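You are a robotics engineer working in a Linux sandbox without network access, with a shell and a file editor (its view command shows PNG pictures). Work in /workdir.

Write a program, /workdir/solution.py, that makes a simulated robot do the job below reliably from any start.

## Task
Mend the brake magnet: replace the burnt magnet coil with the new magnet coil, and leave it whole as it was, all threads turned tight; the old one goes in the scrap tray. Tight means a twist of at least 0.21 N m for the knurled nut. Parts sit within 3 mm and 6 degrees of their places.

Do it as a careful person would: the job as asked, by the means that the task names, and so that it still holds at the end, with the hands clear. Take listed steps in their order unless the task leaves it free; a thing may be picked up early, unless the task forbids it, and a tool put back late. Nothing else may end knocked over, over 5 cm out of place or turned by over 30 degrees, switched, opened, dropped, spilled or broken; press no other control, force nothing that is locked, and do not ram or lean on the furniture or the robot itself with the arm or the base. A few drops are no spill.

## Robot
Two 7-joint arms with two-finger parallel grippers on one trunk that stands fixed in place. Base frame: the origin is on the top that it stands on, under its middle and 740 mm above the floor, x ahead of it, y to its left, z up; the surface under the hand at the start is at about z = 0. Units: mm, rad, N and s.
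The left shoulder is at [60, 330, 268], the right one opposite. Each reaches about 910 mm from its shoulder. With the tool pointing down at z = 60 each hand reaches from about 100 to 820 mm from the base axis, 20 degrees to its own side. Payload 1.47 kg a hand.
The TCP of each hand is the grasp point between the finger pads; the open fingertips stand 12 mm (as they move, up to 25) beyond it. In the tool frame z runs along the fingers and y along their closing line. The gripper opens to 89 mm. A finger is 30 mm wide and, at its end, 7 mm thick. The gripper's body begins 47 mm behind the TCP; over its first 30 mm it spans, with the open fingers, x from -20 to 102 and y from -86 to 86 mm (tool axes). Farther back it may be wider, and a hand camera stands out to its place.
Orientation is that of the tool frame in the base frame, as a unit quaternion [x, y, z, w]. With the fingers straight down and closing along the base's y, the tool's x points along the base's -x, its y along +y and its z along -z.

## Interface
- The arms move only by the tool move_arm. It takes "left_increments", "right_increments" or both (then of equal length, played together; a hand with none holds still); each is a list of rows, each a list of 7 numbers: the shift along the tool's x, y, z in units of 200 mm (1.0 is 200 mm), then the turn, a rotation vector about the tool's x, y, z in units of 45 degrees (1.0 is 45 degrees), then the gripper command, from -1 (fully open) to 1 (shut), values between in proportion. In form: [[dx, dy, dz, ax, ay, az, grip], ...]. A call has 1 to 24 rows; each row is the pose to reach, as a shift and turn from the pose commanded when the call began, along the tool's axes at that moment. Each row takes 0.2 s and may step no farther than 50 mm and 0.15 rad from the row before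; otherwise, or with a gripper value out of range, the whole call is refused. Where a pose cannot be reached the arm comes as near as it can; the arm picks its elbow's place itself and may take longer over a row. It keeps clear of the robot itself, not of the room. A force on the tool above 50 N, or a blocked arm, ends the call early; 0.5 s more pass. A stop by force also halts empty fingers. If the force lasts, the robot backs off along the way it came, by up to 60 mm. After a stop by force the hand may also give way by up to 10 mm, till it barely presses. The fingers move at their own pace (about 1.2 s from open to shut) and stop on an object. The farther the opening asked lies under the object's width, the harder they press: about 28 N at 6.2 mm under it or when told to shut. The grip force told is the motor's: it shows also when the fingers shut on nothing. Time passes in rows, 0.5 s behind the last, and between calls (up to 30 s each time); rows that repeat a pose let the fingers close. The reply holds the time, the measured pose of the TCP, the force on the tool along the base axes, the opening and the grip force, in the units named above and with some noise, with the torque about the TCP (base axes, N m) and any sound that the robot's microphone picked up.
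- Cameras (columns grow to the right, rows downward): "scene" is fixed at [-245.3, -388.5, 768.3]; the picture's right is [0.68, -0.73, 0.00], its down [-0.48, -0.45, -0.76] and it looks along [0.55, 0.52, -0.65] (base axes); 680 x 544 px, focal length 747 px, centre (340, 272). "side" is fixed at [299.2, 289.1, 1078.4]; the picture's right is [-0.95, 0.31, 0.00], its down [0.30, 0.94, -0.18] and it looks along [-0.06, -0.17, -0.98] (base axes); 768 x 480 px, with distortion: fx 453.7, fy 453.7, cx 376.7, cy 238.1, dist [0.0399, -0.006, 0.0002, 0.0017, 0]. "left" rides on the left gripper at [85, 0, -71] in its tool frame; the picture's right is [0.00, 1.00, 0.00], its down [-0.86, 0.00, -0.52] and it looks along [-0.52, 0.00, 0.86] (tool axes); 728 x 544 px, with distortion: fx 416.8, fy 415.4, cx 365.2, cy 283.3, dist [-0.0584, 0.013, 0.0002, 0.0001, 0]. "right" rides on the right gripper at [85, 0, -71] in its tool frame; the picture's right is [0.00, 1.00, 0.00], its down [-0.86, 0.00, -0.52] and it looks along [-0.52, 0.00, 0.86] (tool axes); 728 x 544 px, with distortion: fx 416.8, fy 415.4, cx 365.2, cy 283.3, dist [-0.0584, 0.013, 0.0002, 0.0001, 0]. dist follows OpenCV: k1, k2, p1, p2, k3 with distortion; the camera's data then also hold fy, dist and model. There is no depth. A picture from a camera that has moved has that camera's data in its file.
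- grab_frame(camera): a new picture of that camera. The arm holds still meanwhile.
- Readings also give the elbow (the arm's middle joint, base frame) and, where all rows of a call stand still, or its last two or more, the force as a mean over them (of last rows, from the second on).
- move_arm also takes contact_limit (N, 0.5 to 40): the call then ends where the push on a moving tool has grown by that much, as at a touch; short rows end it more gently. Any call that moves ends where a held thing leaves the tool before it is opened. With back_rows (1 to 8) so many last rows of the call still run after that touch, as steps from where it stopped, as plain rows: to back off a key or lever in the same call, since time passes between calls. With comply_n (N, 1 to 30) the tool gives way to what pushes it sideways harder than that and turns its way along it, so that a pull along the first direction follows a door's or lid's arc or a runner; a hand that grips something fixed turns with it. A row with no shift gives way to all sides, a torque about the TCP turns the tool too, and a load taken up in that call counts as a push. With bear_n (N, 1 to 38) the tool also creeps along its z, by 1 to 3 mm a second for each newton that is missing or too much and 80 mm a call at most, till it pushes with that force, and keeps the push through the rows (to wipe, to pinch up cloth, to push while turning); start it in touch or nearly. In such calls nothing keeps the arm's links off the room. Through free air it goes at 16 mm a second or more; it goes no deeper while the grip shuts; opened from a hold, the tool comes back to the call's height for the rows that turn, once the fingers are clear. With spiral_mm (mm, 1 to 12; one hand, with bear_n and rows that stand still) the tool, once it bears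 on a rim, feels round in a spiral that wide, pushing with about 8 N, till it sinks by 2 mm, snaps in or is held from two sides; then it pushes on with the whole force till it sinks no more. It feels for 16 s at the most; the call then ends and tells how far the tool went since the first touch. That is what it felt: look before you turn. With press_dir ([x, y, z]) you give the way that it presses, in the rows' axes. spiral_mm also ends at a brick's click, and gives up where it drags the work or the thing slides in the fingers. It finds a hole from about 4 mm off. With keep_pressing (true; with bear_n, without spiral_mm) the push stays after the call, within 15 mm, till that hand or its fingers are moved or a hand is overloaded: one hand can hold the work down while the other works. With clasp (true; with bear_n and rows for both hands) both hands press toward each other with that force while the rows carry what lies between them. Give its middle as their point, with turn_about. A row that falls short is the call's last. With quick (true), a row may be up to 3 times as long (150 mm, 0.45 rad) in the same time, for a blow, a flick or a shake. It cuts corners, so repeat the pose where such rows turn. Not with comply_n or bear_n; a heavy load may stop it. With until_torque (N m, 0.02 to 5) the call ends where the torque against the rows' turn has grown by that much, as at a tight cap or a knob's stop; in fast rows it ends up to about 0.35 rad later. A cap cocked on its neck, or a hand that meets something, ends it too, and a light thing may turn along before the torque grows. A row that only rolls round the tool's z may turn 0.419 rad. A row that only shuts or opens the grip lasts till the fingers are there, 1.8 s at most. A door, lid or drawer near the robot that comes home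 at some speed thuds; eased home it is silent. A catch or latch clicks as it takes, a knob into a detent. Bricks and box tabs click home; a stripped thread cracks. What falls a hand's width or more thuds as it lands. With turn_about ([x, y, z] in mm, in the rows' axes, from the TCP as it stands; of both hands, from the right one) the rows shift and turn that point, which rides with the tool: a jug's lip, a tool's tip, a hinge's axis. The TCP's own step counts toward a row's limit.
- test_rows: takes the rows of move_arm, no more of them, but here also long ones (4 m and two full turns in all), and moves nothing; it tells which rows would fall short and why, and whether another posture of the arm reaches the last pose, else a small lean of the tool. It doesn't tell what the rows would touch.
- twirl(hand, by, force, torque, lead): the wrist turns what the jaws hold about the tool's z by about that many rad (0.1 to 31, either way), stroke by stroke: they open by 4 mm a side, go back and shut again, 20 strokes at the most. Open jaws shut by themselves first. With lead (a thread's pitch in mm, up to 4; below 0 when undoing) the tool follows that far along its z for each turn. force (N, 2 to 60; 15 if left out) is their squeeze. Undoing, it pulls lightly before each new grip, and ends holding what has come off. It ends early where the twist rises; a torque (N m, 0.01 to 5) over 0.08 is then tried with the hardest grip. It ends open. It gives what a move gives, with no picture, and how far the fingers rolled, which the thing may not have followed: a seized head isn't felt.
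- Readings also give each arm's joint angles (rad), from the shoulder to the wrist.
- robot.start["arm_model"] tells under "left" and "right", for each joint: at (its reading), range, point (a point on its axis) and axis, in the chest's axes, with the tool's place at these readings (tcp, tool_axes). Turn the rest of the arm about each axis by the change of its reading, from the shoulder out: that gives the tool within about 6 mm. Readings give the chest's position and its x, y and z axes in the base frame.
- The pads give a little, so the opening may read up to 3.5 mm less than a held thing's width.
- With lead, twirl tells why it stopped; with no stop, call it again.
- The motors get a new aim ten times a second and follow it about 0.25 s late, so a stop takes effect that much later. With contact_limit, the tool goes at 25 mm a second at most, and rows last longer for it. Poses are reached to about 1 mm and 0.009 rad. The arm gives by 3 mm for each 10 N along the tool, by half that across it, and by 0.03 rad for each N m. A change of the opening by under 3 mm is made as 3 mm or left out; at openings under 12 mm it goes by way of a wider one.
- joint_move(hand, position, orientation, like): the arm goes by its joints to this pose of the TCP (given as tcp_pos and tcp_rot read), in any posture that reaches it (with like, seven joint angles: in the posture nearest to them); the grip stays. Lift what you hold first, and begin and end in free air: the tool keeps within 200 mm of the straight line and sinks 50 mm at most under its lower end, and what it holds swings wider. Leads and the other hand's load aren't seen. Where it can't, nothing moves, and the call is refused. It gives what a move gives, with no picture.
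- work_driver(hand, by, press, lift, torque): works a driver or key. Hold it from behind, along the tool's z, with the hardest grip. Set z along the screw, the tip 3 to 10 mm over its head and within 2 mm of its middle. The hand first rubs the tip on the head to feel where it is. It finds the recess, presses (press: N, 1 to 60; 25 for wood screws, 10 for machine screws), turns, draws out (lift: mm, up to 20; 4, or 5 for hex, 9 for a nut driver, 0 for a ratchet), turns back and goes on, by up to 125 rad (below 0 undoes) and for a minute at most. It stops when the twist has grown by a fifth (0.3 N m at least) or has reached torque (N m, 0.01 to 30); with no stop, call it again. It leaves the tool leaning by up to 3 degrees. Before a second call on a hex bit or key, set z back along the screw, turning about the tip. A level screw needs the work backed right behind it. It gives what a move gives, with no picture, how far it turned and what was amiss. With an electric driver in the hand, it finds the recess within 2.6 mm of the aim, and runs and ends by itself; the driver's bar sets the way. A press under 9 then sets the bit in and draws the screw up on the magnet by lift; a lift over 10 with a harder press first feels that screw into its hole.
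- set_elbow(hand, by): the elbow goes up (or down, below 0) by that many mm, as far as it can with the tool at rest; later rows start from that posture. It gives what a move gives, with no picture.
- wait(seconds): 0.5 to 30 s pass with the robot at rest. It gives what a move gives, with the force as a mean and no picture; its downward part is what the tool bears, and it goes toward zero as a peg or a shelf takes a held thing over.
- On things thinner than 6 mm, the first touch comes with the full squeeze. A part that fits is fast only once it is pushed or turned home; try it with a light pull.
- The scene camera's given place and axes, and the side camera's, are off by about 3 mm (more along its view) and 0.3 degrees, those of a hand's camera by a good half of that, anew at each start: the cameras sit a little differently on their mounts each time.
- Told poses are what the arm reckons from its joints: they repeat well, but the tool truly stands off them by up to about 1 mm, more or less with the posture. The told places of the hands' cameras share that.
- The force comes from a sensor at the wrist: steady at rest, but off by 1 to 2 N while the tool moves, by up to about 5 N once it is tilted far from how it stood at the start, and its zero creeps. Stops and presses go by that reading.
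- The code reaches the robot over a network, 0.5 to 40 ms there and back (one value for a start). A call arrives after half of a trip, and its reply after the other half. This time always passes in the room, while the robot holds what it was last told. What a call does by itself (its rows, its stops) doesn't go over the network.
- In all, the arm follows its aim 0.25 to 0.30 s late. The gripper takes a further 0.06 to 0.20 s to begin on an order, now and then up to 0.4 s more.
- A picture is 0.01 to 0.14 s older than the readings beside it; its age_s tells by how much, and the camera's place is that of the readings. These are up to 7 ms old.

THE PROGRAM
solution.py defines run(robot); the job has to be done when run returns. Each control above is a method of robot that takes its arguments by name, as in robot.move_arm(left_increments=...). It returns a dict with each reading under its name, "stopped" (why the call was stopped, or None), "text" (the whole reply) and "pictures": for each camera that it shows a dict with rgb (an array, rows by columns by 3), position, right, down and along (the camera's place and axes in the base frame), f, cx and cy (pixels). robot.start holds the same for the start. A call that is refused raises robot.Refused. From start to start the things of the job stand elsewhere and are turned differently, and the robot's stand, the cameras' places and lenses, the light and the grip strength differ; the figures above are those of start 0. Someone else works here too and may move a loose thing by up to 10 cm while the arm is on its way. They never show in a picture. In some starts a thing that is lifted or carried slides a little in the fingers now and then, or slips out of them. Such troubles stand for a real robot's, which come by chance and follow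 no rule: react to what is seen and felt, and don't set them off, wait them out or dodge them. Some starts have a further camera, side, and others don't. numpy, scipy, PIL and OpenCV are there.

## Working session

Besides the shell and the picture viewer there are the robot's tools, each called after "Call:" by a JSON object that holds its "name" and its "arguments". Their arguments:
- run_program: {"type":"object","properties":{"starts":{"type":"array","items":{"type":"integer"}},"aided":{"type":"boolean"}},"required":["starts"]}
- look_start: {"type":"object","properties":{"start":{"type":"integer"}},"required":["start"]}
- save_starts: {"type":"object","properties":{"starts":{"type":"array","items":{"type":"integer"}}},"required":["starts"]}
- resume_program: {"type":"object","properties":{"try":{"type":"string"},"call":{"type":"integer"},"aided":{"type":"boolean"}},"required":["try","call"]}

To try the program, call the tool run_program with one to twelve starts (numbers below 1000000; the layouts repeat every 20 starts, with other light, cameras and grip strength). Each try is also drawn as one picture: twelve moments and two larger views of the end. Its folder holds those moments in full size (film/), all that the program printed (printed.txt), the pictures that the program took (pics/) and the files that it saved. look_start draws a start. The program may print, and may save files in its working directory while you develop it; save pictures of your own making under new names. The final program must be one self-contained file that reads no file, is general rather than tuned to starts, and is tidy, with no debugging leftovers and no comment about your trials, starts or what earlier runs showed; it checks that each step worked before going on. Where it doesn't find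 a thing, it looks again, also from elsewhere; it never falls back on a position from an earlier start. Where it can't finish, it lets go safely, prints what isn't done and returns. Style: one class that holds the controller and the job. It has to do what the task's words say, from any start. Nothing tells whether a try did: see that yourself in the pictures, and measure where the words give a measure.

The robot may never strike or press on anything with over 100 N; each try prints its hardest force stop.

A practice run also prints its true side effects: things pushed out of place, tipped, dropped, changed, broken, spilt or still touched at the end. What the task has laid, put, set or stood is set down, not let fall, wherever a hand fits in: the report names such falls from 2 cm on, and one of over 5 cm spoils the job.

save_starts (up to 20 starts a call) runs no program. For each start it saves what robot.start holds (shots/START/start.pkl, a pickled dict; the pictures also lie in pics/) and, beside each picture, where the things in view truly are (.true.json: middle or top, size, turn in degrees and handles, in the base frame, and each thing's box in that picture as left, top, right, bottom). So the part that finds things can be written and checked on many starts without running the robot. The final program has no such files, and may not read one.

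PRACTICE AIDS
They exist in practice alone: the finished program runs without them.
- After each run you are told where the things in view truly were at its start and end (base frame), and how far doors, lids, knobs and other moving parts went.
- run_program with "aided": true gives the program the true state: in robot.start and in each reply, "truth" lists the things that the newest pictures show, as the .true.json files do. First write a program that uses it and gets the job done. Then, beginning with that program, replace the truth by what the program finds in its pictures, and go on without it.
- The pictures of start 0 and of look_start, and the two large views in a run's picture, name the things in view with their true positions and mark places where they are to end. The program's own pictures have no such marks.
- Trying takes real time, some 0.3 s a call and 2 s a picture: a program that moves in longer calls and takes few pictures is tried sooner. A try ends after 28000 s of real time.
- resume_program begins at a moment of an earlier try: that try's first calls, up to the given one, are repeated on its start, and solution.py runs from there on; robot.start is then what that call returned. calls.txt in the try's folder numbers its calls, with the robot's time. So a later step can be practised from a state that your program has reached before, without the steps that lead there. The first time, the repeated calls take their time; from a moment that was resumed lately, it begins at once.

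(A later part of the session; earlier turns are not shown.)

```bash
cd /workdir; cat src/d_find.py
```

```text
    # ------------------------------------------------------------------ finding things

    def picture(self, camera=None):
        camera = camera or self.hand
        view = self.read_picture(self.robot.grab_frame(camera=camera)["pictures"][camera], camera)
        self.map_room(view)
        return view

    def survey(self):
        """Views of the whole work area, from the hand and from the fixed cameras."""
        self.jaws(OPEN)
        views = []
        for x, y, yaw in SURVEY:
            station = pose(x, -self.arm.side * y, HIGH, -self.arm.side * yaw, roll=180)
            if self.reachable(station):
                self.travel(station)
                views.append(self.picture())
        return views + [self.picture(camera) for camera in self.camera_error if camera not in self.arms]

    def look_from(self, place, spin, height, shift):
        """A view of a place from one side; None if the hand can't get there."""
        tool = pose(*place, height, angle_of(place - self.arm.shoulder) + spin, roll=180) @ pose(x=shift)
        if self.crowding(tool, self.arm.opening, None) > 0.5 or not self.reachable(tool):
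            return None
        self.travel(tool)
        return self.picture()

    def look_at(self, place, height, shift=0.0):
        """A view of a place from the handiest side; None if there is none."""
        spins = [self.polar(self.arm.aim)[3], 0, 60, -60, 120, -120, 160, -160]
        views = (self.look_from(place, spin, *offset) for offset in ((height, shift), (HIGH, 60), (HIGH, 150))
                 for spin in spins)
        return next((view for view in views if view), None)

    def look_round(self, place):
        """Views of a place from all sides that the hand can get to, every other one from lower down."""
        self.jaws(OPEN)
        views = []
        for number, spin in enumerate(np.arange(-150, 151, 60) * (-1 if self.polar(self.arm.aim)[3] > 0 else 1)):
            offsets = ((180.0, 130.0), (230.0, 70.0), (300.0, 20.0))[number % 2:]
            views += islice(filter(None, (self.look_from(place, spin, *offset) for offset in offsets)), 1)
        return views

    def measure(self, view, face, guess, spread):
        """Fit a face to a view: its pose, and how well its edges, colour and holes agree (0 if not).

        A steep face may mirror the table, so its colour is not asked for.
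        """
        where, edges = self.fit([(view, face, np.eye(4))], guess, spread)
        colour = self.shows(view, face.colour, moved(where, face.area)).mean() if where[2, 2] > 0.5 else 1.0
        area, holes = (self.sample(view, view.tones, moved(where, points)) for points in (face.area, face.holes))
        unlike = [norm(tones - np.median(area, axis=0), axis=1) > 0.45 for tones in (area, holes)]
        contrast = unlike[1].mean() - unlike[0].mean() if len(holes) else 1.0
        self.last = edges, colour, contrast  #DEV
        return where, edges * contrast if edges > 0.2 and colour > 0.45 and contrast > 0.2 else 0.0

    def matches(self, views, face, height, near=None, radius=140.0):
        """Where the views seem to show a level face, on a thing with its middle at this height."""
        low, high = WORK_AREA if near is None else (near - radius, near + radius)
        found = [(*match, view) for view in views for match in self.detect(view, face, pose(z=height), low, high)]
        return sorted(found, key=lambda match: -match[0])

    def shows_tabs(self, view, where):
        """Whether a view shows the two brass terminals on the top of the new coil at this pose."""
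        warm, tab = view.tones @ (0, 1, -1), lattice(*TAB, 0.5)
        flange, *tabs = (self.sample(view, warm, moved(where, points))
                         for points in (NEW.face.area, tab, tab * (-1, -1, 1)))
        return np.max(tabs, axis=1).min() > np.median(flange) + 0.04

    def stains_on(self, views, where):
        """The pattern of brown on the top of the bar at this pose, as a unit vector."""
        points = BAR.face.area[KDTree(BAR.face.points).query(BAR.face.area)[0] > 2.5]
        brown = np.array([self.sample(view, cv2.GaussianBlur(view.tones @ (1, 0, -1), (0, 0), 1.5),
                                      moved(where, points)) for view in views]).T
        brown = np.median(brown - points @ np.linalg.lstsq(points, brown, rcond=None)[0], axis=1)
        brown = np.clip(brown, *np.percentile(brown, (3, 97)))
        return (brown - brown.mean()) / (norm(brown - brown.mean()) + 1e-9)

    def way_up(self, views, part, where):
        """The pose of a part whose face was seen here.

        The bar's top is told by its stains, and the new coil's by its terminals. Where those can't
        be seen, and for the nut, whose faces look alike, the top is taken to point as it last did.
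        """
        def likeness(option):
            seen_in = self.facing(views, option)[:4]
            return self.stains_on(seen_in, option) @ self.stains if seen_in else 0.35

        if part is BAR and self.stains is not None:
            options = [where @ pose(yaw=yaw, roll=roll) for yaw, roll in product((0, 180), repeat=2)]
            print("   likeness", np.array([likeness(option) for option in options]))  #DEV
            return max(options, key=likeness)
        if part is NEW and where[2, 2] > 0.5:
            upright = any(self.shows_tabs(view, where) for view in self.facing(views, where)[:4])
            return where @ pose(roll=0 if upright else 180)
        if part in (NUT, NEW):
            last = self.lost_at[part.name] if self.where[part.name] is None else self.where[part.name]
            return where @ pose(roll=0 if last[:3, 2] @ where[:3, 2] > 0 else 180)
        return where

    def spot(self, views, part, near=None):
        """The pose of a thing that lies flat on the table, in the best of these views.

        A part that is not expected near a given place has to have bare table round it.
        """
        rim = part.face.points[:, :2] + 15 * part.face.normals[:, :2]
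        for score, guess, view in self.matches(views, part.face, part.size[2] / 2, near)[:4]:
            where, quality = self.measure(view, part.face, guess, LEVEL)
            around = moved(at_height(where, 0.0), np.c_[rim, np.zeros(len(rim))])
            sure = score > 0.45 and self.shows(view, "table", around).mean() > 0.15
            if quality > (0.2 if near is not None else 0.3) and (sure or near is not None or part is TRAY):
                return self.way_up([view], part, where)
        return None

    def likely_places(self, views, part, low, high, apart):
        """Up to three points in a box, so far apart, where the views agree on a part's colour.

        They are by a known thing, or just over table that has been seen bare.
        """
        cells = grid(low, high, 6)
        hits = np.sum([self.shows(view, part.face.colour, cells) for view in views], axis=0)
        looks = np.sum([self.project(view, cells)[1] for view in views], axis=0)
        gaps, reach = self.gaps(cells), 0.7 * part.size.max()
        free = self.open_air[self.cells_of(cells * (1, 1, 0))] & (cells[..., 2] < reach) & (self.from_bases(cells) > 100)
        votes = (hits / (looks + 0.3)) ** 4 * (gaps > 2) * (free | (gaps < reach))
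        votes = ndimage.gaussian_filter(votes, part.size.min() / 18, mode="constant")
        for _ in range(3):
            if votes.max() > 0.02:
                place = cells.reshape(-1, 3)[np.argmax(votes)]
                votes[norm(cells - place, axis=-1) < apart] = 0
                yield place

    def facing(self, views, where):
        """The views that have the top of a thing at this pose in sight, the squarest first."""
        eyes = [moved(inv(where), self.camera_pose(view)[:3, 3]) for view in views]
        ranked = sorted(zip(views, [eye[2] / norm(eye) for eye in eyes]), key=lambda pair: -pair[1])
        return [view for view, square in ranked if square > 0.18 and self.project(view, where[:3, 3])[1]]

    def on_a_side(self, views, part, near):
        """Rough poses of a part that stands on a narrow side, from where no view sees the table."""
        for lying, length in ((pose(roll=90), part.size[0]), (pose(yaw=90, pitch=90), part.size[1])):
            height = underside(part, lying)
            cells = grid((*near - 180, height), (*near + 180, height), 1.5)[:, :, 0]
            bare = np.sum([self.shows(view, "table", cells) for view in views], axis=0)
            solid = np.sum([self.sample(view, ~view.colours["table"], cells) for view in views], axis=0)
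            blobs = ndimage.binary_opening((solid > 2 + 3 * bare) & (self.gaps(cells) > 3), iterations=2)
            for outline in cv2.findContours(blobs.T.astype(np.uint8), cv2.RETR_EXTERNAL, cv2.CHAIN_APPROX_NONE)[0]:
                middle, sides, angle = cv2.minAreaRect(outline)
                for turn, size in ((0, sides), (90, sides[::-1])):
                    if np.all(abs(1.5 * np.array(size) - (length, part.size[2])) < 12):
                        yield pose(*cells[round(middle[0]), round(middle[1])], angle + turn) @ lying

    def guesses(self, views, part, near):
        """Rough poses of a part near this place: level on the table or its seat, on a side, at any slant."""
        for height in (part.size[2] / 2, part.seat):
            yield from (match[1] for match in self.matches(views, part.face, height, near)[:3])
        for shape, mount in part.flanks:
            yield from (match[1] @ inv(mount) for match in self.matches(views, shape, shape.top, near)[:3])
        yield from self.on_a_side(views, part, near)
        half = np.full(2, 0.3 * part.size.max() + 10)
        slants = [pose(yaw=yaw, pitch=tilt) for tilt, count in ((0, 1), (22, 6), (45, 10), (68, 14), (90, 16))
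                  for yaw in np.arange(count) * 360 / count]
        for place in self.likely_places(views, part, (*near - 150, 4), (*near + 150, 160), 0.4 * part.size.max()):
            found = [match for frame in pose(*place) @ slants for view in self.facing(views, frame)[:2]
                     for match in self.detect(view, part.face, frame, -half, half)]
            yield from (match[1] for match in sorted(found, key=lambda match: -match[0])[:4])

    def refine(self, views, part, where, spread):
        """Fit a part to the views together; returns its pose and how well the best three bear it out.

        Plain flanks count only if a face with holes is made out as well.
        """
        sides = [(shape, mount @ pose(roll=roll))
                 for shape, mount in [(part.face, np.eye(4))] + part.flanks for roll in (0, 180)]
        for _ in range(2):
            sightings = [(view, shape, side) for shape, side in sides for view in self.facing(views, where @ side)]
            if len(sightings) < 2:
                return where, 0.0
            where = self.fit(sightings, where, spread)[0]
        scores = []
        for view, shape, side in sightings:
            seen, quality = self.measure(view, shape, where @ side, np.multiply(LEVEL, 0.25))
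            scores.append(quality / (1 + (distance(where @ side, seen) / 3) ** 4))
        holed = max(score * (shape is part.face) for score, (_, shape, _) in zip(scores, sightings))
        print("       holed", round(holed, 2))  #DEV
        return where, min(1.0, holed / 0.2) * sum(sorted(scores)[-3:]) / min(3, len(views))

    def at_rest(self, part, where):
        """The level pose on its seat, in the tray or on the table that is close to this one, if any."""
        tray, height = self.where[TRAY.name], part.size[2] / 2
        if norm((where - self.magnet)[:2, 3]) < 5:
            height = part.seat
        elif tray is not None and np.all(abs((inv(tray) @ where)[:2, 3]) < TRAY.size[:2] / 2):
            height += TRAY_FLOOR
        if where[2, 2] > 0.95 and abs(where[2, 3] - height) < 8:
            return pose(*where[:2, 3], height, angle_of(where[:, 0]))
        return None

    def can_lie(self, part, where):
        """Whether a part at this pose would rest on a known thing, or on table that has been seen."""
        points = moved(where, lattice(-part.size / 2 - 10, part.size / 2 + 10, 6))
        rise = where[2, 3] - underside(part, where)
        return rise > -5 and (self.gaps(points, part).min() == 0
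                              or rise < 5 and self.open_air[self.cells_of(points * (1, 1, 0))].any())

    def make_out(self, views, part, near):
        """The best match (score, pose) of a part that lies near this place in whatever way."""
        best, best_score = None, 0.0
        for guess in self.guesses(views, part, near) if len(views) > 1 else ():
            where, score = self.refine(views, part, guess, (8, 8, 8, 0.25, 0.25, 0.2))
            print("   candidate", twist_of(where)[:3], where[:3, 2], self.can_lie(part, where), round(score, 2))  #DEV
            level = self.at_rest(part, where)
            if level is not None:
                level, level_score = self.refine(views, part, level, LEVEL)
                print("       level", twist_of(level)[:3], round(level_score, 2))  #DEV
                if 1.15 * level_score > score:
                    where, score = level, 1.15 * level_score
            if score > best_score and self.can_lie(part, where):
                best, best_score = self.way_up(views, part, where), score
            if best_score > 0.55:
                break
        return best_score, best

    def search(self, part):
        """Matches (score, pose) for a thing: where it was lost, all over the table, from the other hand."""
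        print(f"looking for the {part.name}")
        near = self.lost_at[part.name][:2, 3]
        if self.load:
            self.park()
        for hand in (self.hand, "right", "left"):
            self.use(hand)
            if part is not TRAY:
                yield self.make_out(self.look_round(near), part, near)
            views = self.survey()
            where = self.spot(views, part)
            yield float(where is not None), where
            if part is not TRAY:
                places = list(self.likely_places(views, part, (*WORK_AREA[0], 4), (*WORK_AREA[1], 40), 100))
                for place in places + [self.magnet[:3, 3]]:
                    yield self.make_out(self.look_round(place[:2]), part, place[:2])

    def locate(self, part):
        """The pose of a thing that is not in the hand. If it was lost it is looked for.

        A weak match is believed only after further looks have shown no better one.
        """
        if self.where[part.name] is not None:
            return self.where[part.name]
        best, best_score = None, 0.0
        for looks, (score, where) in enumerate(self.search(part)):
            if score > best_score:
                best, best_score = where, score
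            if best_score > max(0.32 - 0.04 * looks, 0.18):
                print("   found", best[:3, 3], best[:3, 2], best_score)  #DEV
                self.where[part.name] = best
                return best
        raise RuntimeError(f"the {part.name} was not found")

    def find_everything(self):
        self.hand = "left"
        for hand in ("right", "left", "right"):
            self.use(hand)
            views = self.survey()
            for part in (NEW, TRAY):
                if self.where[part.name] is None:
                    self.where[part.name] = self.spot(views, part)
            if self.magnet is None:
                guesses = [guess for _, guess, _ in self.matches(views, NUT.face, NUT.seat)[:6]]
                self.use("right")
                any(self.gauge_magnet(guess[:2, 3]) for guess in guesses)
            missing = [part.name for part in (NUT, NEW, TRAY) if self.where[part.name] is None]
            if not missing:
                return
        raise RuntimeError("not found: " + ", ".join(missing))

    def gauge_magnet(self, place):
        """Measure the magnet, and with it the hand camera's mounting, from several sides."""
        tops = [(part.face, pose(z=part.seat)) for part in (NUT, BAR)]
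        spread = (5, 5, 0.15, 1e-3, 1e-3, 0.1)
        view = self.look_at(place, 230.0)
        nuts = self.matches([view], NUT.face, NUT.seat, place, 40.0) if view else []
        bars = self.matches([view], BAR.face, BAR.seat, nuts[0][1][:2, 3], 6.0) if nuts else []
        if not bars:
            return False
        magnet, quality = self.fit([(view, *top) for top in tops], pose(z=-BAR.seat) @ bars[0][1], spread)
        if quality < 0.3:
            return False
        for spin in (-10, -35, 15, -60, 40):
            self.sweep = angle_of(magnet[:2, 3] - self.arm.shoulder) + spin
            stations = [pose(*magnet[:2, 3], 160, self.sweep + share * STROKE, roll=180) for share in (0.5, 0, -0.5)]
            if self.reachable(*stations, at_height(stations[-1], NUT.seat + NUT_GRIP)):
                break
        views = [view]
        for station in stations:
            self.travel(station)
            views.append(self.picture())
        magnet, quality = self.fit([(view, *top) for view, top in product(views, tops)],
                                   pose(*magnet[:2, 3], 0, angle_of(magnet[:, 0])), spread, calibrate=True)
        if quality < 0.4:
            self.camera_error[self.hand] = np.zeros(6)
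            return False
        self.magnet = pose(*magnet[:3, 3], angle_of(magnet[:, 0]))
        for part in (NUT, BAR, OLD):
            self.where[part.name] = self.seat_of(part)
        return True

    def seat_of(self, part):
        return self.magnet @ pose(z=part.seat)

    def holding(self, part):
        return self.load is not None and self.load.part is part

    def on_stud(self, part, rise):
        """Whether a part sits square on the magnet, at most so high over its seat."""
        if self.holding(part):
            return False
        where = inv(self.seat_of(part)) @ self.locate(part)
        square = where[2, 2] > 0.995 and (part is NUT or abs(where[0, 0]) > 0.995)
        return square and norm(where[:2, 3]) < 2.5 and -3 < where[2, 3] < rise

    def on_table(self, part):
        """Whether a part lies flat on the table."""
        return not self.holding(part) and abs(self.locate(part)[2, 3] - part.size[2] / 2) < 0.5
```

```bash
cd /workdir; cat src/c_motion.py
```

```text
    # ------------------------------------------------------------------ moving

    @property
    def arm(self):
        return self.arms[self.hand]

    def reading(self, name):
        return np.array(self.reply[f"{self.hand}_{name}"], float)

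    def tcp(self):
        matrix = pose(*self.reading("tcp_pos"))
        matrix[:3, :3] = Rotation.from_quat(self.reading("tcp_rot")).as_matrix()
        return matrix

    def rows(self, poses, openings):
        """The argument of move_arm or test_rows that leads through these poses."""
        rows, turn = [], np.zeros(3)
        for target, opening in zip(poses, openings):
            shift, short_way = np.split(twist_of(inv(self.arm.aim) @ target), 2)
            long_way = short_way * (1 - 2 * np.pi / (norm(short_way) or 1.0))
            turn = long_way if norm(long_way - turn) < norm(short_way - turn) else short_way
            rows.append(np.r_[shift / 200, turn / (np.pi / 4), 1 - 2 * opening / OPEN].round(6).tolist())
        return {f"{self.hand}_increments": rows}

    def play(self, poses, openings=None, **options):
        """One call of move_arm; tells whether it ended early: at a touch, a twist or the end of its reach."""
        arm = self.arm
        openings = openings or [arm.opening] * len(poses)
        self.reply = self.robot.move_arm(**self.rows(poses, openings), **options)
        arm.opening = openings[-1]
        stopped = self.reply["stopped"] or ""
        if "out of reach" in self.reply["text"] and distance(poses[-1], self.tcp()) > 4:
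            stopped += " out of reach"
        if "row's line" in stopped:
            way = poses[-1][:3, 3] - arm.aim[:3, 3]
            share = (self.tcp() - arm.aim)[:3, 3] @ way / max(way @ way, 1e-6)
            arm.aim = pose(*share * way) @ arm.aim
        elif "bear_n" in options:
            arm.aim = pose(z=-0.3 * max(0.0, self.reading("contact_force")[2])) @ self.tcp()
        else:
            arm.aim = self.tcp() if stopped else poses[-1]
        if self.load and ("left the tool" in stopped or self.reading("width") < self.load.width - 5):
            load, self.load = self.load, None
            self.lose(load.part, arm.aim @ load.held, "slipped out of the fingers")
        if "passed its limit" in stopped or "blocked" in stopped:
            raise Setback("the hand met something")
        return bool(stopped)

    def forget(self, part, last):
        self.where[part.name], self.lost_at[part.name] = None, last

    def lose(self, part, last, why):
        """Give up what is known of a thing's pose, and with it the step in hand."""
        self.forget(part, last)
        raise Setback(f"the {part.name} {why}")

    def jaws(self, opening):
        """Bring the fingers to an opening (0 is the full squeeze); returns their measured width."""
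        self.play([self.arm.aim], [min(opening, OPEN)])
        return float(self.reading("width"))

    def polar(self, target, near=0.0, hand=None):
        """A tool pose as radius and bearing from the shoulder, height, wrist spin and tilt."""
        offset = target[:2, 3] - self.arms[hand or self.hand].shoulder
        bearing, yaw = angle_of(offset), angle_of(target[:, 1]) + 90
        tilt = twist_of(inv(pose(yaw=yaw, roll=180)) @ target)[3:]
        return np.r_[norm(offset), bearing, target[2, 3], near + wrapped(yaw - bearing - near), tilt]

    def from_polar(self, radius, bearing, height, spin, *tilt):
        x, y = self.arm.shoulder + radius * pose(yaw=bearing)[:2, 0]
        return pose(x, y, height, bearing + spin, roll=180) @ screw(np.r_[0, 0, 0, tilt or (0, 0, 0)])

    def route(self, goals, step, turn):
        """Poses through the goals, on arcs round the shoulder and within the wrist's range."""
        poses = []
        here = self.polar(self.arm.aim, self.arm.side * np.degrees(self.reading("joint angles")[6]))
        for goal in goals:
            there = self.polar(goal)
            change = there - here
            length = norm([change[0], np.radians(change[1]) * max(here[0], there[0]), change[2]])
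            angle = np.radians(abs(change[1] + change[3])) + 1.1 * norm(change[4:])
            count = int(max(length / step, angle / turn) + 0.98)
            poses += [self.from_polar(*here + change * number / count) for number in range(1, count + 1)]
            here = there
        return poses[:-1] + goals[-1:]

    def drawn_in(self, tool):
        """A tool pose, shifted toward the middle of the table till it can turn clear of the other arm."""
        while norm(tool[:2, 3] - self.arm.shoulder * (1, -1)) < 260:
            way = (280, 0) - tool[:2, 3]
            tool = pose(*10 * way / norm(way)) @ tool
        return tool

    def over_all(self, goals):
        """Waypoints that lead up, through the goals over all that stands on the way, and down."""
        body = self.hand_points(self.arm.opening)
        if self.load:
            half = self.load.part.size / 2
            body = np.vstack([body, moved(self.load.held, lattice(-half, half, 15))])
        points = np.vstack([moved(at_height(tool, 0.0), body) for tool in self.route(goals, 25.0, 0.25)])
        level = np.clip(np.max(self.tops(points) + 13 - points[:, 2]), HOVER, HIGH)
        return [at_height(tool, max(level, tool[2, 3])) for tool in (self.arm.aim, *goals)] + goals[-1:]

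    def ways_to(self, goal):
        """Lists of waypoints to a goal: the direct one, and a detour if the other arm is near."""
        here = self.arm.aim
        if norm(goal[:2, 3] - here[:2, 3]) < 12 and norm(twist_of(inv(here) @ goal)[3:]) < 0.2:
            return [[goal]]
        detour = [self.drawn_in(here), self.drawn_in(goal), goal]
        near_other_arm = detour[0] is not here or detour[1] is not goal
        return [self.over_all(goals) for goals in ([goal], detour)[:1 + near_other_arm]]

    def can_follow(self, goals):
        poses = self.route(goals, 150.0, 0.7)
        try:
            text = self.robot.test_rows(**self.rows(poses, [self.arm.opening] * len(poses)))["text"]
        except self.robot.Refused:
            return False
        return "fall short" not in text

    def reachable(self, goal, *further):
        return (max(abs(self.polar(target)[3]) for target in (goal, *further)) < 170
                and any(self.can_follow(way + list(further)) for way in self.ways_to(goal)))

    def follow(self, goals):
        """Go through the goals; slowly and ready to stop where the air has not been seen to be free."""
        body = self.hand_points(self.arm.opening)
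        route = self.route(goals, 30.0 if self.load else 42.0, 0.135)
        for doubtful, poses in groupby(route, lambda tool: self.strange[self.cells_of(moved(tool, body))].any()):
            poses = list(poses)
            if doubtful:
                held_up = any(self.slide(tool, 3.0, contact_limit=7) for tool in poses)
            else:
                held_up = any(self.play(poses[first:first + 20]) for first in range(0, len(poses), 20))
            if held_up:
                raise Setback("the hand was held up on its way")

    def travel(self, goal):
        """Go through free air. What the arm then reads keeps the commanded pose in step."""
        if distance(self.arm.aim, goal) > 70 and abs(self.reading("joint angles")[2]) > 0.45:
            self.reply = self.robot.set_elbow(hand=self.hand, by=150)
        for _ in range(3):
            ways = self.ways_to(goal)
            self.follow(ways[0] if len(ways) == 1 or self.can_follow(ways[0]) else ways[1])
            gap = twist_of(inv(goal) @ self.tcp())
            if norm(gap[:3]) < 3 and norm(gap[3:]) < 0.03:
                self.arm.aim = goal @ screw(0.25 * gap)
                return
            self.arm.aim = self.tcp()
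        raise Setback("the arm did not get where it was sent")

    def slide(self, goal, step, **options):
        """Go straight to a goal of like orientation; tells whether a touch ended the move."""
        start = self.arm.aim
        change = twist_of(inv(start) @ goal)
        count = int(max(norm(change[:3]) / step, norm(change[3:]) / 0.1)) + 1
        poses = [start @ screw(change * number / count) for number in range(1, count + 1)]
        return any(self.play(poses[first:first + 24], **options) for first in range(0, count, 24))

    def lower(self, goal, limit, step=2.0, beyond=5.0):
        """Go down, a little beyond the goal, till something bears; returns the height left over it."""
        height = self.tcp()[2, 3] - goal[2, 3]
        for _ in range(6):
            touched = self.slide(pose(z=-beyond) @ goal, step, contact_limit=limit)
            before, height = height, self.tcp()[2, 3] - goal[2, 3]
            if not touched or height < 2.0 or before - height < 0.7:
                break
        return height

    def rise_to(self, height):
        if self.arm.aim[2, 3] < height - 1:
            self.slide(at_height(self.arm.aim, height), 20.0)

    def swing_to(self, bearing):
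        """Take the empty hand to this bearing, high over the table and with the elbow straight up."""
        if self.arm.aim[2, 3] < HIGH - 5:
            self.travel(self.drawn_in(self.arm.aim))
        self.rise_to(HIGH + 20)
        goal = self.from_polar(380.0, bearing, HIGH + 30, 0.0)
        try:
            self.reply = self.robot.joint_move(
                hand=self.hand, position=goal[:3, 3].tolist(),
                orientation=Rotation.from_matrix(goal[:3, :3]).as_quat().tolist(),
                like=[-self.arm.side * np.radians(bearing), -0.4, 0.0, 2.0, 0.0, 1.5, 0.0])
            self.arm.aim = self.tcp()
        except self.robot.Refused:
            self.travel(goal)

    def use(self, hand):
        """Work with this hand from now on, in a good posture; the other is put out of its way."""
        changed = hand != self.hand
        if changed:
            self.swing_to(70.0 * self.arm.side)
            self.hand = hand
        if changed or abs(self.reading("joint angles")[2]) > 1.2:
            self.swing_to(-45.0 * self.arm.side)

    # ------------------------------------------------------------------ room to move

    def boxes(self, without=None):
        """(pose, low corner, high corner) of everything whose place is known."""
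        boxes = [] if self.magnet is None else [(self.magnet, *np.array(box, float)) for box in CORE]
        for part in PARTS:
            where, half = self.where[part.name], part.size / 2
            if where is None or part is without:
                continue
            if part is TRAY:
                inner = np.diag(part.size - 3)
                boxes += [(where, wall - half, half) for wall in inner[:2]]
                boxes += [(where, -half, half - wall) for wall in inner]
            else:
                boxes.append((where, -half, half))
        return boxes

    def gaps(self, points, without=None):
        """How far each point is from the nearest known thing."""
        gaps = np.full(points.shape[:-1], np.inf)
        for where, low, high in self.boxes(without):
            local = moved(inv(where), points)
            gaps = np.minimum(gaps, norm(local - np.clip(local, low, high), axis=-1))
        return gaps

    def from_bases(self, points):
        """How far each point is from the axis of the nearest of the robot's feet."""
        bases = [arm.shoulder for arm in self.arms.values()] + [(0, 0)]
        return np.min([norm(points[..., :2] - base, axis=-1) for base in bases], axis=0)

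    def map_room(self, view):
        """Mark the air through which a view sees bare table.

        Small green patches don't count as table, and specks on it do. Whatever air is left, and is
        joined to the table away from the known things, counts as strange.
        """
        patches = ndimage.label(view.colours["table"])[0]
        table = np.isin(patches, patches[ndimage.minimum_filter(patches, 51) > 0])
        specks = ndimage.label(~table)[0]
        margin = ndimage.distance_transform_edt(table | (np.bincount(specks.ravel())[specks] < 80))
        unknown = ~self.open_air
        scale = norm(AIR[unknown] - view.told[:3, 3], axis=1) / view.focus[0]
        self.open_air[unknown] = self.sample(view, margin, AIR[unknown]) * scale > CELL / 2
        outside = (self.from_bases(AIR[:, :, 0]) > 130) & (AIR[:, :, 0, 0] > 100)
        layer = self.gaps(AIR[:, :, 0]) > 25
        for level in range(AIR.shape[2] - 1):
            layer = ndimage.maximum_filter(layer, 3 if level % 2 else 1) & outside & ~self.open_air[:, :, level]
            self.strange[:, :, level] = layer

    @staticmethod
    def cells_of(points):
        """The indices into AIR of these points."""
        index = np.round((points - AIR[0, 0, 0]) / CELL).astype(int)
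        return tuple(np.moveaxis(np.clip(index, 0, np.array(AIR.shape[:3]) - 1), -1, 0))

    def tops(self, points):
        """How high anything, known or strange, may stand near each point."""
        skyline = (self.strange * (AIR[..., 2] + CELL / 2)).max(2)
        tops = ndimage.maximum_filter(skyline, 5)[self.cells_of(points)[:2]]
        for where, low, high in self.boxes():
            corners = moved(where, lattice(low, high, 1e3))
            near = np.all(((points > corners.min(0) - 15) & (points < corners.max(0) + 15))[:, :2], axis=1)
            tops[near] = np.maximum(tops[near], corners[:, 2].max())
        return tops

    @staticmethod
    def finger_reach(opening):
        """How far the fingertips stand beyond the TCP."""
        return np.interp(opening, (30, 57, 75, OPEN), (25, 22, 21, 13))

    def hand_points(self, opening):
        """Points that fill the fingers, the gripper, its camera and the wrist, in the tool frame."""
        pad = opening / 2
        finger = np.vstack([lattice((-15, pad, 8), (15, pad + 8, self.finger_reach(opening)), 8),
                            lattice((-15, pad, -8), (15, pad + 15, 8), 8),
                            lattice((-18, pad, -47), (18, pad + 40, -15), 11)])
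        return np.vstack([finger, finger * (1, -1, 1), lattice((-22, -75, -77), (22, 75, -47), 11),
                          lattice((22, -28, -100), (106, 28, -47), 11),
                          lattice((-42, -55, -160), (42, 55, -77), 14),
                          lattice((-45, -45, -260), (45, 45, -180), 30)])

    def crowding(self, tool, opening, part, hand=None):
        """How doubtful it is that hand and forearm fit in at this pose: 0 if they do, infinite if not."""
        body, wrist = self.hand_points(opening), moved(tool, np.array([0, 0, -180]))
        inward = pose(*wrist, angle_of(self.arms[hand or self.hand].shoulder - wrist[:2]), pitch=-10)
        points = np.vstack([moved(tool @ pose(z=-back), body) for back in (0, 30, 70, 120)]
                           + [moved(inward, lattice((60, -60, -10), (300, 60, 20), 15))])
        gap = self.gaps(points[points[:, 2] < 200], part).min(initial=np.inf)
        if gap < 1.0 or np.any(points[:, 2] < 0.0):
            return np.inf
        unseen = np.mean([self.strange[self.cells_of(points + side)].sum() for side in lattice((-7, -7, 0), (7, 7, 0), 14)])
        return min(unseen / 10, 6.0) + unseen / 200 + max(0.0, 6.0 - gap)

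    def is_bare(self, part, where):
        """Whether the table is free under and round a part at this pose."""
        half = part.size / 2 + 10
        points = moved(where, lattice(-half, half, 8)) * (1, 1, 0)
        return self.open_air[self.cells_of(points)].all() and self.gaps(points, part).min() > 0

    def parking_places(self, part):
        """Places for a part on bare table where the right hand can take it again, best first."""
        free = self.open_air[:, :, 0] & ~self.strange[:, :, :8].any(2)
        room = CELL * ndimage.distance_transform_edt(free).ravel()
        cells = AIR[:, :, 0].reshape(-1, 3)
        room = np.minimum(room, self.gaps(cells, part) - 10)
        reach = norm(cells[:, :2] - self.arms["right"].shoulder, axis=1)
        cost = norm(cells[:, :2] - self.arm.aim[:2, 3], axis=1) - 3 * np.minimum(room, 55 + part.size[0] / 2)
        cost[(room < part.size[1] / 2 + 10) | (reach > 620)] = np.inf
        cost[(self.from_bases(cells) < 230) | (cells[:, 0] < 140)] = np.inf
        while np.isfinite(cost.min()):
            x, y, _ = spot = cells[np.argmin(cost)]
            cost[norm(cells - spot, axis=1) < 25] = np.inf
            yield x, y
```

```bash
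cd /workdir; cat src/e_handle.py
```

```text
    # ------------------------------------------------------------------ taking and placing

    def grips(self, part, where):
        """The ways to grip a part at this pose, each with the tool's pose in the part's frame.

        A proper grip is one with which the part can be put on the magnet. The others cost more
        the more the hand must lean, to take the part and then to set it down the right way up.
        """
        turns = range(0, 360, 30 if part is NUT else 180 if part is BAR else 90)
        sides = [(pose(yaw=turn), part is NUT or turn % 180 == 0, part.size[1 - turn % 180 // 90]) for turn in turns]
        faces = [(pose(roll=roll), False, part.size[2]) for roll in (90, -90)]
        for (jaws, square, width), lean in product(sides + faces, range(0, 360, 15)):
            grip = jaws @ pose(pitch=lean, roll=180)
            slant = tilt_of(where @ grip)
            if slant > 62:
                continue
            upright = grip if part is not OLD or grip[2, 2] < 0 else pose(roll=180) @ grip
            off, camera_down = tilt_of(upright), int(upright[2, 0] < -0.1)
            leaning = (slant / 30) ** 2 + (off / 45) ** 2 + 2 * camera_down + 12 * (off > settles(part, 2) + LEAN[camera_down])
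            reach = self.finger_reach(width)
            tips = moved(where @ grip, lattice((-15, -width / 2 - 9, 0), (15, width / 2 + 9, 0), 1e3))
            deepest = (tips[:, 2].min() - where[2, 3] + underside(part, where) - 1.0) / np.cos(np.radians(slant))
            for shift, depth in product((0, 30, -30) if part is BAR else (0,), (5.5, 1.0, -3.0)):
                if depth <= deepest and (depth > 0 or part is not NUT):
                    proper = square and lean == 0 and shift == 0 and depth > 5
                    awkward = 4 * (not proper) + abs(shift) / 5 + (1 + depth / 4 if jaws[2, 1] else 1 - depth / 5.5)
                    yield Record(part=part, grip=pose(shift) @ grip @ pose(z=depth - reach), width=width,
                                 proper=proper, cost=awkward + leaning)

    @staticmethod
    def backed_off(tool):
        """The pose from which the tool comes in along its own axis."""
        return tool @ pose(z=-np.clip((tool[2, 3] - HOVER) / tool[2, 2], 30, 150))

    def choose_grip(self, part, hands):
        """The handiest grip that fits in and is in reach, changing hands if need be."""
        where = self.where[part.name]
        hands = [hand for hand in hands if norm(where[:2, 3] - self.arms[hand].shoulder) < 780]
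        options = [Record(**vars(grip), hand=hand) for hand, grip in product(hands, self.grips(part, where))]
        for option in options:
            tool = where @ option.grip
            option.cost += abs(self.polar(tool, hand=option.hand)[3]) / 180
            option.cost += self.crowding(tool, option.width + 14, part, option.hand)
            option.cost += 3 * sum(distance(tool, tried) < 20 for tried in self.tried)
        options = sorted((option for option in options if np.isfinite(option.cost)), key=lambda option: option.cost)[:100]
        for option in sorted(options, key=lambda option: ((option.cost - options[0].cost) // 5, hands.index(option.hand))):
            self.use(option.hand)
            tool = where @ option.grip
            if self.reachable(self.backed_off(tool), tool, pose(z=20) @ tool):
                option.proper &= option.hand == "right"
                self.tried.append(tool)
                print("   grip", option.hand, twist_of(option.grip), option.width, option.proper, option.cost)  #DEV
                return option
        self.lose(part, where, "is out of both hands' reach")

    def approach(self, part, hands):
        """Bring a hand over a part, and see that it is still there; returns the grip to use."""
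        for _ in range(4):
            planned = self.locate(part)
            load = self.choose_grip(part, hands)
            self.jaws(load.width + 14)
            self.travel(self.backed_off(planned @ load.grip))
            if part is BAR and self.stains is None:
                self.stains = self.stains_on([self.picture()], planned)
            if not self.on_table(part) or self.gaps(planned[:3, 3], part) < 35:
                return load
            where = self.spot([self.picture()], part, planned[:2, 3])
            if where is None:
                self.lose(part, planned, "is not where it was")
            turn = angle_of((inv(where) @ planned)[:, 0])
            self.where[part.name] = where = where @ pose(yaw=turn if part is NUT else 180 * round(turn / 180))
            if distance(planned, where) < 8:
                self.travel(self.backed_off(where @ load.grip))
                return load
        raise Setback(f"the {part.name} did not stay in one place")

    def pick(self, part, hands=("right", "left")):
        """Take a part from where it is and lift it clear."""
        load = self.approach(part, hands)
        where = self.where[part.name]
        tool = where @ load.grip
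        met = self.slide(tool, 6.0, contact_limit=7) and self.slide(tool, 3.0, contact_limit=7)
        if not met and load.proper and distance(where, self.seat_of(part)) < 1e-6:
            self.learn_bias(part, inv(self.tcp()) @ where)
        if met or not -9 < self.jaws(0) - load.width < 4:
            self.jaws(load.width + 14)
            self.slide(self.backed_off(tool), 20.0)
            self.lose(part, where, "was missed")
        load.proper &= abs(self.reading("width") - load.width) < 2
        load.width = float(self.reading("width"))
        load.held = inv(load.grip) @ pose(yaw=angle_of(load.grip[:, 1]) + 90 if part is NUT else 0)
        load.held[[0, 2], 3] = moved(inv(self.tcp()), where[:3, 3])[[0, 2]]
        self.load, self.where[part.name] = load, None
        self.tried.clear()
        self.lift()

    def lift(self):
        """Take the load clear of the magnet: straight up if the arm can, else up a little and back."""
        goal = at_height(self.arm.aim, max(HOVER, self.arm.aim[2, 3] + 30))
        if not self.reachable(goal):
            self.slide(pose(z=20) @ self.arm.aim, 12.0)
            goal = self.backed_off(self.arm.aim)
        self.slide(goal, 12.0)

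    def see_in_hand(self, part, expected):
        """The pose in the tool frame at which the camera sees a part between the fingers, or None."""
        view, tool = self.picture(), self.tcp()
        frame = tool @ pose(*expected[:3, 3])
        mount = inv(frame) @ tool @ expected
        starts, spread = [pose(), pose(z=7)], (0.1, 1, 3, 3e-3, 2e-3, 5e-3)
        if part is not NUT:     # which shows too little to tell more than a slide along the fingers
            starts += [pose(6), pose(-6), pose(pitch=9), pose(pitch=-9)]
            spread = 3, 1, 2, 3e-3, 0.05, 5e-3
        fits = [self.fit([(view, part.face, mount)], frame @ start, spread) for start in starts]
        where, quality = max(fits, key=lambda fit: fit[1] - distance(frame, fit[0]) / 150)
        print("   in hand", part.name, twist_of(inv(frame) @ where) * np.repeat([1, 57.3], 3), round(quality, 2))  #DEV
        return inv(tool) @ where @ mount if quality > 0.35 else None

    def learn_bias(self, part, held):
        """Note how the camera misjudges a part that still sits in its place, between open fingers."""
        if (self.hand, part.seat) not in self.bias:
            seen = self.see_in_hand(part, held)
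            if seen is not None and distance(held, seen) < 6:
                self.bias[self.hand, part.seat] = held @ inv(seen)

    def regauge(self):
        """See how the load lies in the fingers now; tells whether it could be made out."""
        load = self.load
        if load.held[2, 2] > -0.8:
            return False
        bias = self.bias.get((self.hand, load.part.seat), np.eye(4))
        seen = self.see_in_hand(load.part, inv(bias) @ load.held)
        if seen is not None:
            load.held = bias @ seen
        print("   held", load.held[:3, 3], load.held[:3, 2])  #DEV
        return seen is not None

    def tool_for(self, where):
        """The tool pose that has the load at this pose."""
        return where @ inv(self.load.held)

    def turn_to(self, where):
        """How far the hand has to turn to have the load at this pose, in rad."""
        return norm(twist_of(inv(self.arm.aim) @ self.tool_for(where))[3:])

    def let_go(self, where):
        load, self.load = self.load, None
        self.jaws(load.width + 14)
        self.where[load.part.name] = where
        self.slide(self.backed_off(self.arm.aim), 25.0)

    def set_down(self, where, slack=12.0):
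        """Lower the load till it stands at this pose, and let go; False if it bears too far over it."""
        part = self.load.part
        self.travel(pose(z=55) @ self.tool_for(where))
        self.regauge()
        goal = self.tool_for(where)
        self.travel(pose(z=55) @ goal)
        height = self.lower(pose(z=14) @ goal, 4.0, step=5.0, beyond=0.0) + 14
        if height < 17:
            height = self.lower(goal, 3.0, beyond=12.0)
        if height > slack:
            self.slide(pose(z=55) @ goal, 10.0)
            return False
        self.let_go(where)
        if abs(where[2, 2]) < 0.999 or height > 12:
            self.forget(part, where)
        elif where[2, 2] < 0 and part is OLD:
            self.where[part.name] = where @ pose(roll=180)
        return True

    def fits_at(self, where, doubt=2.0):
        """Whether the hand has the room and the reach to put its load at this pose."""
        tool = self.tool_for(where)
        return (self.crowding(pose(z=1.5) @ tool, self.load.width + 14, self.load.part) < doubt
                and self.reachable(pose(z=55) @ tool, tool, self.backed_off(tool)))

    def stances(self, flat):
        """Orientations in which the load may be let go, best first.

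        It rests on a side, or as near to that as the hand can lean, so that it settles there.
        With flat, the side that it has to stand on comes before the others.
        """
        part, held = self.load.part, pose(roll=180) @ pose(*-self.load.held[:3, 3]) @ self.load.held
        x, y, z = held[:3, :3].T
        proper = [(up, settles(part, 2)) for up in ([z, -z] if part is OLD else [z])]
        others = [(sign * up, settles(part, axis)) for axis, up in enumerate((x, y)) for sign in (1, -1)]
        for sides in (proper, others) if flat else (proper + others,):
            for share, (up, slant) in product((0, 0.3, 0.6, 1), sorted(sides, key=lambda side: -side[0][2])):
                lean = max(0.0, np.degrees(np.arccos(min(up[2], 1.0))) - share * slant)
                if lean <= LEAN[0]:
                    hinge = np.cross(up, (0, 0, 1))
                    yield screw(np.r_[0, 0, 0, np.radians(lean) * hinge / max(norm(hinge), 1e-9)]) @ held
        yield held

    def park(self):
        """Set the load down on a free piece of the table.

        If it bears too early in one place after another, it has slid out of the fingers that far.
        """
        part, slack = self.load.part, 12.0
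        places = list(islice(self.parking_places(part), 40))
        for stance, doubt, (x, y) in product(list(self.stances(True)), (0.5, 4.0), places):
            options = [pose(x, y, underside(part, stance), yaw) @ stance for yaw in range(0, 360, 30)]
            options = [where for where in sorted(options, key=self.turn_to) if self.is_bare(part, where)]
            where = next((where for where in options if self.fits_at(where, doubt)), None)
            if where is not None:
                if self.set_down(where, slack):
                    return
                slack += 15.0
        raise RuntimeError(f"there is no free place for the {part.name}")

    def put_aside(self, part):
        if not self.on_table(part):
            if self.load is None:
                self.pick(part)
            self.park()
            self.locate(part)

    def fetch(self, part):
        """Have a part in the right hand, gripped so that it can go on the magnet."""
        for _ in range(6):
            if self.load is None:
                self.pick(part)
            if self.load.proper:
                return
            self.park()
        raise Setback(f"the {part.name} could not be gripped squarely")

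    def bring_over_stud(self, part, yaws, height):
        """Hold a part this high over its seat, as it lies in the fingers; returns the seated pose."""
        self.fetch(part)
        seats = [self.seat_of(part) @ pose(yaw=yaw) for yaw in yaws]
        if part is NEW:
            seats.sort(key=self.turn_to)
        seat = next((seat for seat in seats if self.fits_at(pose(z=height) @ seat)), seats[0])
        self.travel(at_height(self.tool_for(seat), HOVER + 5))
        if not self.regauge() or tilt_of(self.load.held) > 10 or abs(self.load.held[0, 3]) > 10:
            self.load.proper = False
            raise Setback(f"the {part.name} has shifted in the fingers")
        self.travel(pose(z=height) @ self.tool_for(seat))
        return seat

    def feel_in(self, force, width):
        """Bear on the rim that the load stands on, and feel round till it sinks."""
        down = inv(self.arm.aim)[:3, :3] @ (0, 0, -1)
        self.play([self.arm.aim] * 3, bear_n=force, spiral_mm=width, press_dir=down.round(4).tolist())

    def put_on(self, part):
        """Lower the new coil on to the core, or the bar on to its dowels, and see that it is home."""
        seat = self.bring_over_stud(part, (0, 180), 62.0 if part is NEW else 36.0)
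        goal = self.tool_for(seat)
        height = self.lower(goal, 6.0, step=3.0)
        for _ in range(2):
            if height > 2.5:
                self.feel_in(10, 4)
                height = self.lower(pose(*(self.arm.aim - goal)[:2, 3]) @ goal, 8.0, step=3.0)
        print("   left", height)  #DEV
        if height > 6.0:
            self.lift()
            raise Setback(f"the {part.name} did not go home")
        self.let_go(self.seat_of(part))
        self.check_home(part)

    def check_home(self, part):
        seat = self.seat_of(part)
        where, quality = self.measure(self.picture(), part.face, seat, (0.6, 0.6, 3, 0.05, 0.05, 0.05))
        error = twist_of(inv(seat) @ where)
        print("   home", part.name, error.round(3), quality)  #DEV
        if not quality or norm(error[:2]) > 2.5 or error[2] > 2.8 or norm(error[3:5]) > 0.07:
            self.lose(part, seat, "is not seated")

    def find_tray(self):
        """Look at the tray once more, as it may have been moved; returns the view."""
        tray = self.where[TRAY.name]
        view = self.look_at(tray[:2, 3], 215.0, -25.0 if self.load else 0.0)
        self.where[TRAY.name] = self.spot([view], TRAY, tray[:2, 3]) if view else None
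        if self.where[TRAY.name] is None:
            self.lose(TRAY, tray, "is not where it was")
        return view

    def place_in_tray(self):
        """A pose for the load in the tray that the hand can reach, or None."""
        tray = self.where[TRAY.name]
        stance = next(self.stances(False))
        along = max(stance[:3, :3].T, key=lambda axis: abs(axis[0]))
        spots = [at_height(tray, TRAY_FLOOR + underside(OLD, stance)) @ pose(x, y, 0, yaw - angle_of(along)) @ stance
                 for x, y in lattice((-36, -22), (36, 22), 18) for yaw in (0, 90, 180, 270)]

        def cost(where):
            cramped = max(0.0, 215 - self.polar(self.tool_for(where))[0])
            return norm((where - tray)[:2, 3]) + 20 * self.turn_to(where) + 2 * cramped

        return next((where for where in sorted(spots, key=cost) if self.fits_at(where)), None)

    def scrap_old_coil(self):
        """Stand the burnt coil in the tray. Where the right hand can't reach in, the left takes over."""
        self.locate(TRAY)
        for hands in ("right", "left"), ("left", "right"):
            if self.load is None:
                self.pick(OLD, hands)
            self.find_tray()
            where = self.place_in_tray()
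            if where is not None:
                break
            self.park()
        if where is None or not self.set_down(where):
            raise Setback("the burnt coil did not get into the tray")
        view = self.find_tray()
        if abs(where[2, 2]) < 0.999 or not self.measure(view, OLD.face, self.where[OLD.name], LEVEL)[1]:
            self.forget(OLD, where)
        offset = (inv(self.where[TRAY.name]) @ self.locate(OLD))[:3, 3]
        print("   in tray", offset)  #DEV
        if np.any(abs(offset) > (52, 37, 21)):
            raise Setback("the burnt coil is not in the tray")

    # ------------------------------------------------------------------ the nut

    def nut_rise(self):
        """How far the nut on the stud stands over its seat, as the camera sees it from above."""
        self.use("right")
        self.jaws(NUT.size[0] + 11)
        self.travel(self.backed_off(self.on_nut(1, 0.0)))
        view, seat = self.picture(), self.seat_of(NUT)
        fits = [self.measure(view, NUT.face, pose(z=rise) @ seat, (0.05, 0.05, 4, 1e-3, 1e-3, 1e-3))
                for rise in (0, 5, 10)]
        where, quality = max(fits, key=lambda fit: fit[1])
        print("   rise", where[2, 3] - seat[2, 3], quality)  #DEV
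        if not quality:
            self.lose(NUT, seat, "is not on the stud")
        return where[2, 3] - seat[2, 3]

    def on_nut(self, way, rise):
        """The tool pose from which a stroke begins; way is 1 to do the nut up, -1 to undo it."""
        x, y, z = self.seat_of(NUT)[:3, 3]
        return pose(x, y, z + NUT_GRIP + max(rise, 0.0), self.sweep + way * STROKE / 2, roll=180)

    def rolls(self, way, count, lead=0.0):
        """Poses that roll the tool through one stroke while it follows a thread of this lead."""
        return [self.arm.aim @ pose(z=lead * angle / 360, yaw=angle)
                for angle in np.linspace(0, way * STROKE, count + 1)[1:]]

    def straddle_nut(self, start):
        """Bring the open fingers round the nut on the stud."""
        self.jaws(NUT.size[0] + 11)
        if norm((self.arm.aim - start)[:3, 3]) < 12:
            self.follow([start])
        else:
            self.travel(pose(z=20) @ start)
            if self.lower(start, 7.0, step=4.0, beyond=0.0) > 2:
                raise Setback("the fingers met something at the nut")

    def take_nut(self, way, rise):
        """Close the fingers on the nut on the stud, with a whole stroke ahead of them."""
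        start, back = self.on_nut(way, rise), self.rolls(-way, 8)
        if distance(back[-1], start) < 0.6:
            self.play([self.arm.aim, *back, back[-1]], [NUT.size[0] + 11] * 9 + [0])
        else:
            self.straddle_nut(start)
            self.jaws(0)
        if abs(self.reading("width") - NUT.size[0]) > 3:
            self.lose(NUT, self.seat_of(NUT), "was missed")

    def thread_holds(self):
        """Pull lightly at the gripped nut. If it comes, the hand stays up with it."""
        rest = self.arm.aim
        self.play([pose(z=4) @ rest] * 3)
        holds = self.reading("contact_force")[2] < -3.5 and self.tcp()[2, 3] - rest[2, 3] < 2.8
        print("   pull", self.reading("contact_force")[2], self.tcp()[2, 3] - rest[2, 3])  #DEV
        if holds:
            self.play([rest])
        return holds

    def carry_nut(self):
        """Count the gripped nut as the hand's load, and lift it off the stud."""
        self.load = Record(part=NUT, width=NUT.size[0], held=pose(z=NUT_GRIP, roll=180), proper=True)
        self.where[NUT.name] = None
        self.lift()

    def unscrew_nut(self):
        if self.on_stud(NUT, 11.0):
            rise = self.nut_rise()
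            if rise < 2.0:
                rise = 0.0
                self.straddle_nut(self.on_nut(1, rise))
                self.learn_bias(NUT, pose(*moved(inv(self.tcp()), self.seat_of(NUT)[:3, 3]), roll=180))
            for _ in range(26):
                self.take_nut(-1, rise)
                self.play(self.rolls(-1, 8, PITCH))
                rise = min(rise + PITCH * STROKE / 360, 10.0)
                if rise > 5.0 and not self.thread_holds():
                    break
            else:
                raise Setback("the nut did not come off")
            self.carry_nut()
        self.put_aside(NUT)

    def set_nut_on_stud(self):
        """Lower the nut over the stud's end, down to the start of the thread, and let go."""
        start = self.on_nut(1, 0.0)
        seat = self.bring_over_stud(NUT, [angle_of((inv(self.magnet) @ start)[:, 0])], 22.0)
        goal = self.tool_for(seat)
        rise = self.lower(pose(z=7) @ goal, 3.0, beyond=3.0) + 7
        for _ in range(2):
            if rise > 9.8:
                self.feel_in(6, 4)
                rise = self.tcp()[2, 3] - goal[2, 3]
        print("   entered", rise)  #DEV
        if rise > 9.8:
            self.lift()
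            raise Setback("the nut did not go on to the stud")
        self.let_go(pose(z=rise) @ self.seat_of(NUT))

    def catch_thread(self, rise):
        """Turn the nut on the stud, bearing lightly, till a pull shows that the thread has it."""
        for _ in range(4):
            self.take_nut(1, rise)
            self.play(self.rolls(1, 16), bear_n=4)
            self.play([self.tcp()])
            if self.thread_holds():
                return
            self.lower(pose(z=-6) @ self.arm.aim, 3.0, beyond=0.0)
        self.play([pose(z=4) @ self.arm.aim])
        self.carry_nut()
        raise Setback("the thread did not take the nut")

    def check_thread(self, rise):
        """A nut that sits low and yet comes at a pull is upside down: the thread takes it one way only."""
        self.take_nut(1, rise)
        if not self.thread_holds():
            self.play([self.on_nut(1, rise)])
            self.jaws(NUT.size[0] + 11)
            self.where[NUT.name] = self.seat_of(NUT) @ pose(roll=180)
            raise Setback("the nut slid past the thread and has to be turned over")

    def screw_nut_on(self):
        if not self.on_stud(NUT, 11.0):
            self.set_nut_on_stud()
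        rise = self.nut_rise()
        if rise > 5.0:
            self.catch_thread(rise)
            rise -= PITCH / 2
        else:
            self.check_thread(rise)
        for _ in range(int(max(rise, 0) / (PITCH * STROKE / 360)) + 5):
            self.take_nut(1, rise)
            if self.play(self.rolls(1, 8, PITCH), until_torque=0.15) and rise < 2.0:
                break
            rise -= PITCH * STROKE / 360
        twist = self.tighten()
        self.jaws(NUT.size[0] + 11)
        self.slide(self.backed_off(self.arm.aim), 20.0)
        self.where[NUT.name] = self.seat_of(NUT)
        if twist < TIGHT:
            raise Setback(f"the nut took a twist of only {twist:.2f} N m")
        self.check_home(NUT)
        print(f"the nut took a twist of {twist:.2f} N m")

    def tighten(self):
        """Turn the seated nut on with the full grip; returns the greatest steady twist it took."""
        twist = 0.0
        for _ in range(3):
            self.jaws(NUT.size[0] + 11)
            idle = self.reading("wrist_torque")[2]
            self.take_nut(1, 0.0)
            self.play(self.rolls(1, 24)[:17], until_torque=0.45)
            for _ in range(10):
                twist = max(twist, self.reading("wrist_torque")[2] - idle)
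                if twist > 1.3 * TIGHT:
                    return twist
                self.play([self.arm.aim @ pose(yaw=4)])
        return twist

    # ------------------------------------------------------------------ the job

    def attempt(self, step):
        """Do a step, taking it up again after each setback."""
        for again in range(10):
            try:
                if again:
                    self.stand_clear()
                return step()
            except Setback as setback:
                print(f"trying again: {setback}")
        raise RuntimeError("it went wrong too often")

    def stand_clear(self):
        if self.load is None:
            self.jaws(self.reading("width") + 14)
        self.rise_to(np.clip(self.arm.aim[2, 3] + 25, HOVER, HIGH))

    def run(self):
        steps = [("find the magnet, the new coil and the tray", self.find_everything),
                 ("take the nut off", self.unscrew_nut),
                 ("take the keeper bar off", lambda: self.put_aside(BAR)),
                 ("put the burnt coil in the scrap tray", self.scrap_old_coil),
                 ("put the new coil on the core", lambda: self.put_on(NEW)),
                 ("put the keeper bar back", lambda: self.put_on(BAR)),
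                 ("screw the nut on tight", self.screw_nut_on)]
        try:
            while steps:
                self.attempt(steps[0][1])
                print(f"done: {steps.pop(0)[0]}")
        except (RuntimeError, self.robot.Refused) as trouble:
            print(f"stopped: {trouble}\nnot done: " + "; ".join(name for name, _ in steps))
        try:
            if self.load:
                self.park()
            self.stand_clear()
            self.rise_to(300.0)
        except (RuntimeError, Setback, self.robot.Refused) as trouble:
            print(f"could not draw the hand back: {trouble}")


def run(robot):
    MagnetRepair(robot).run()
```

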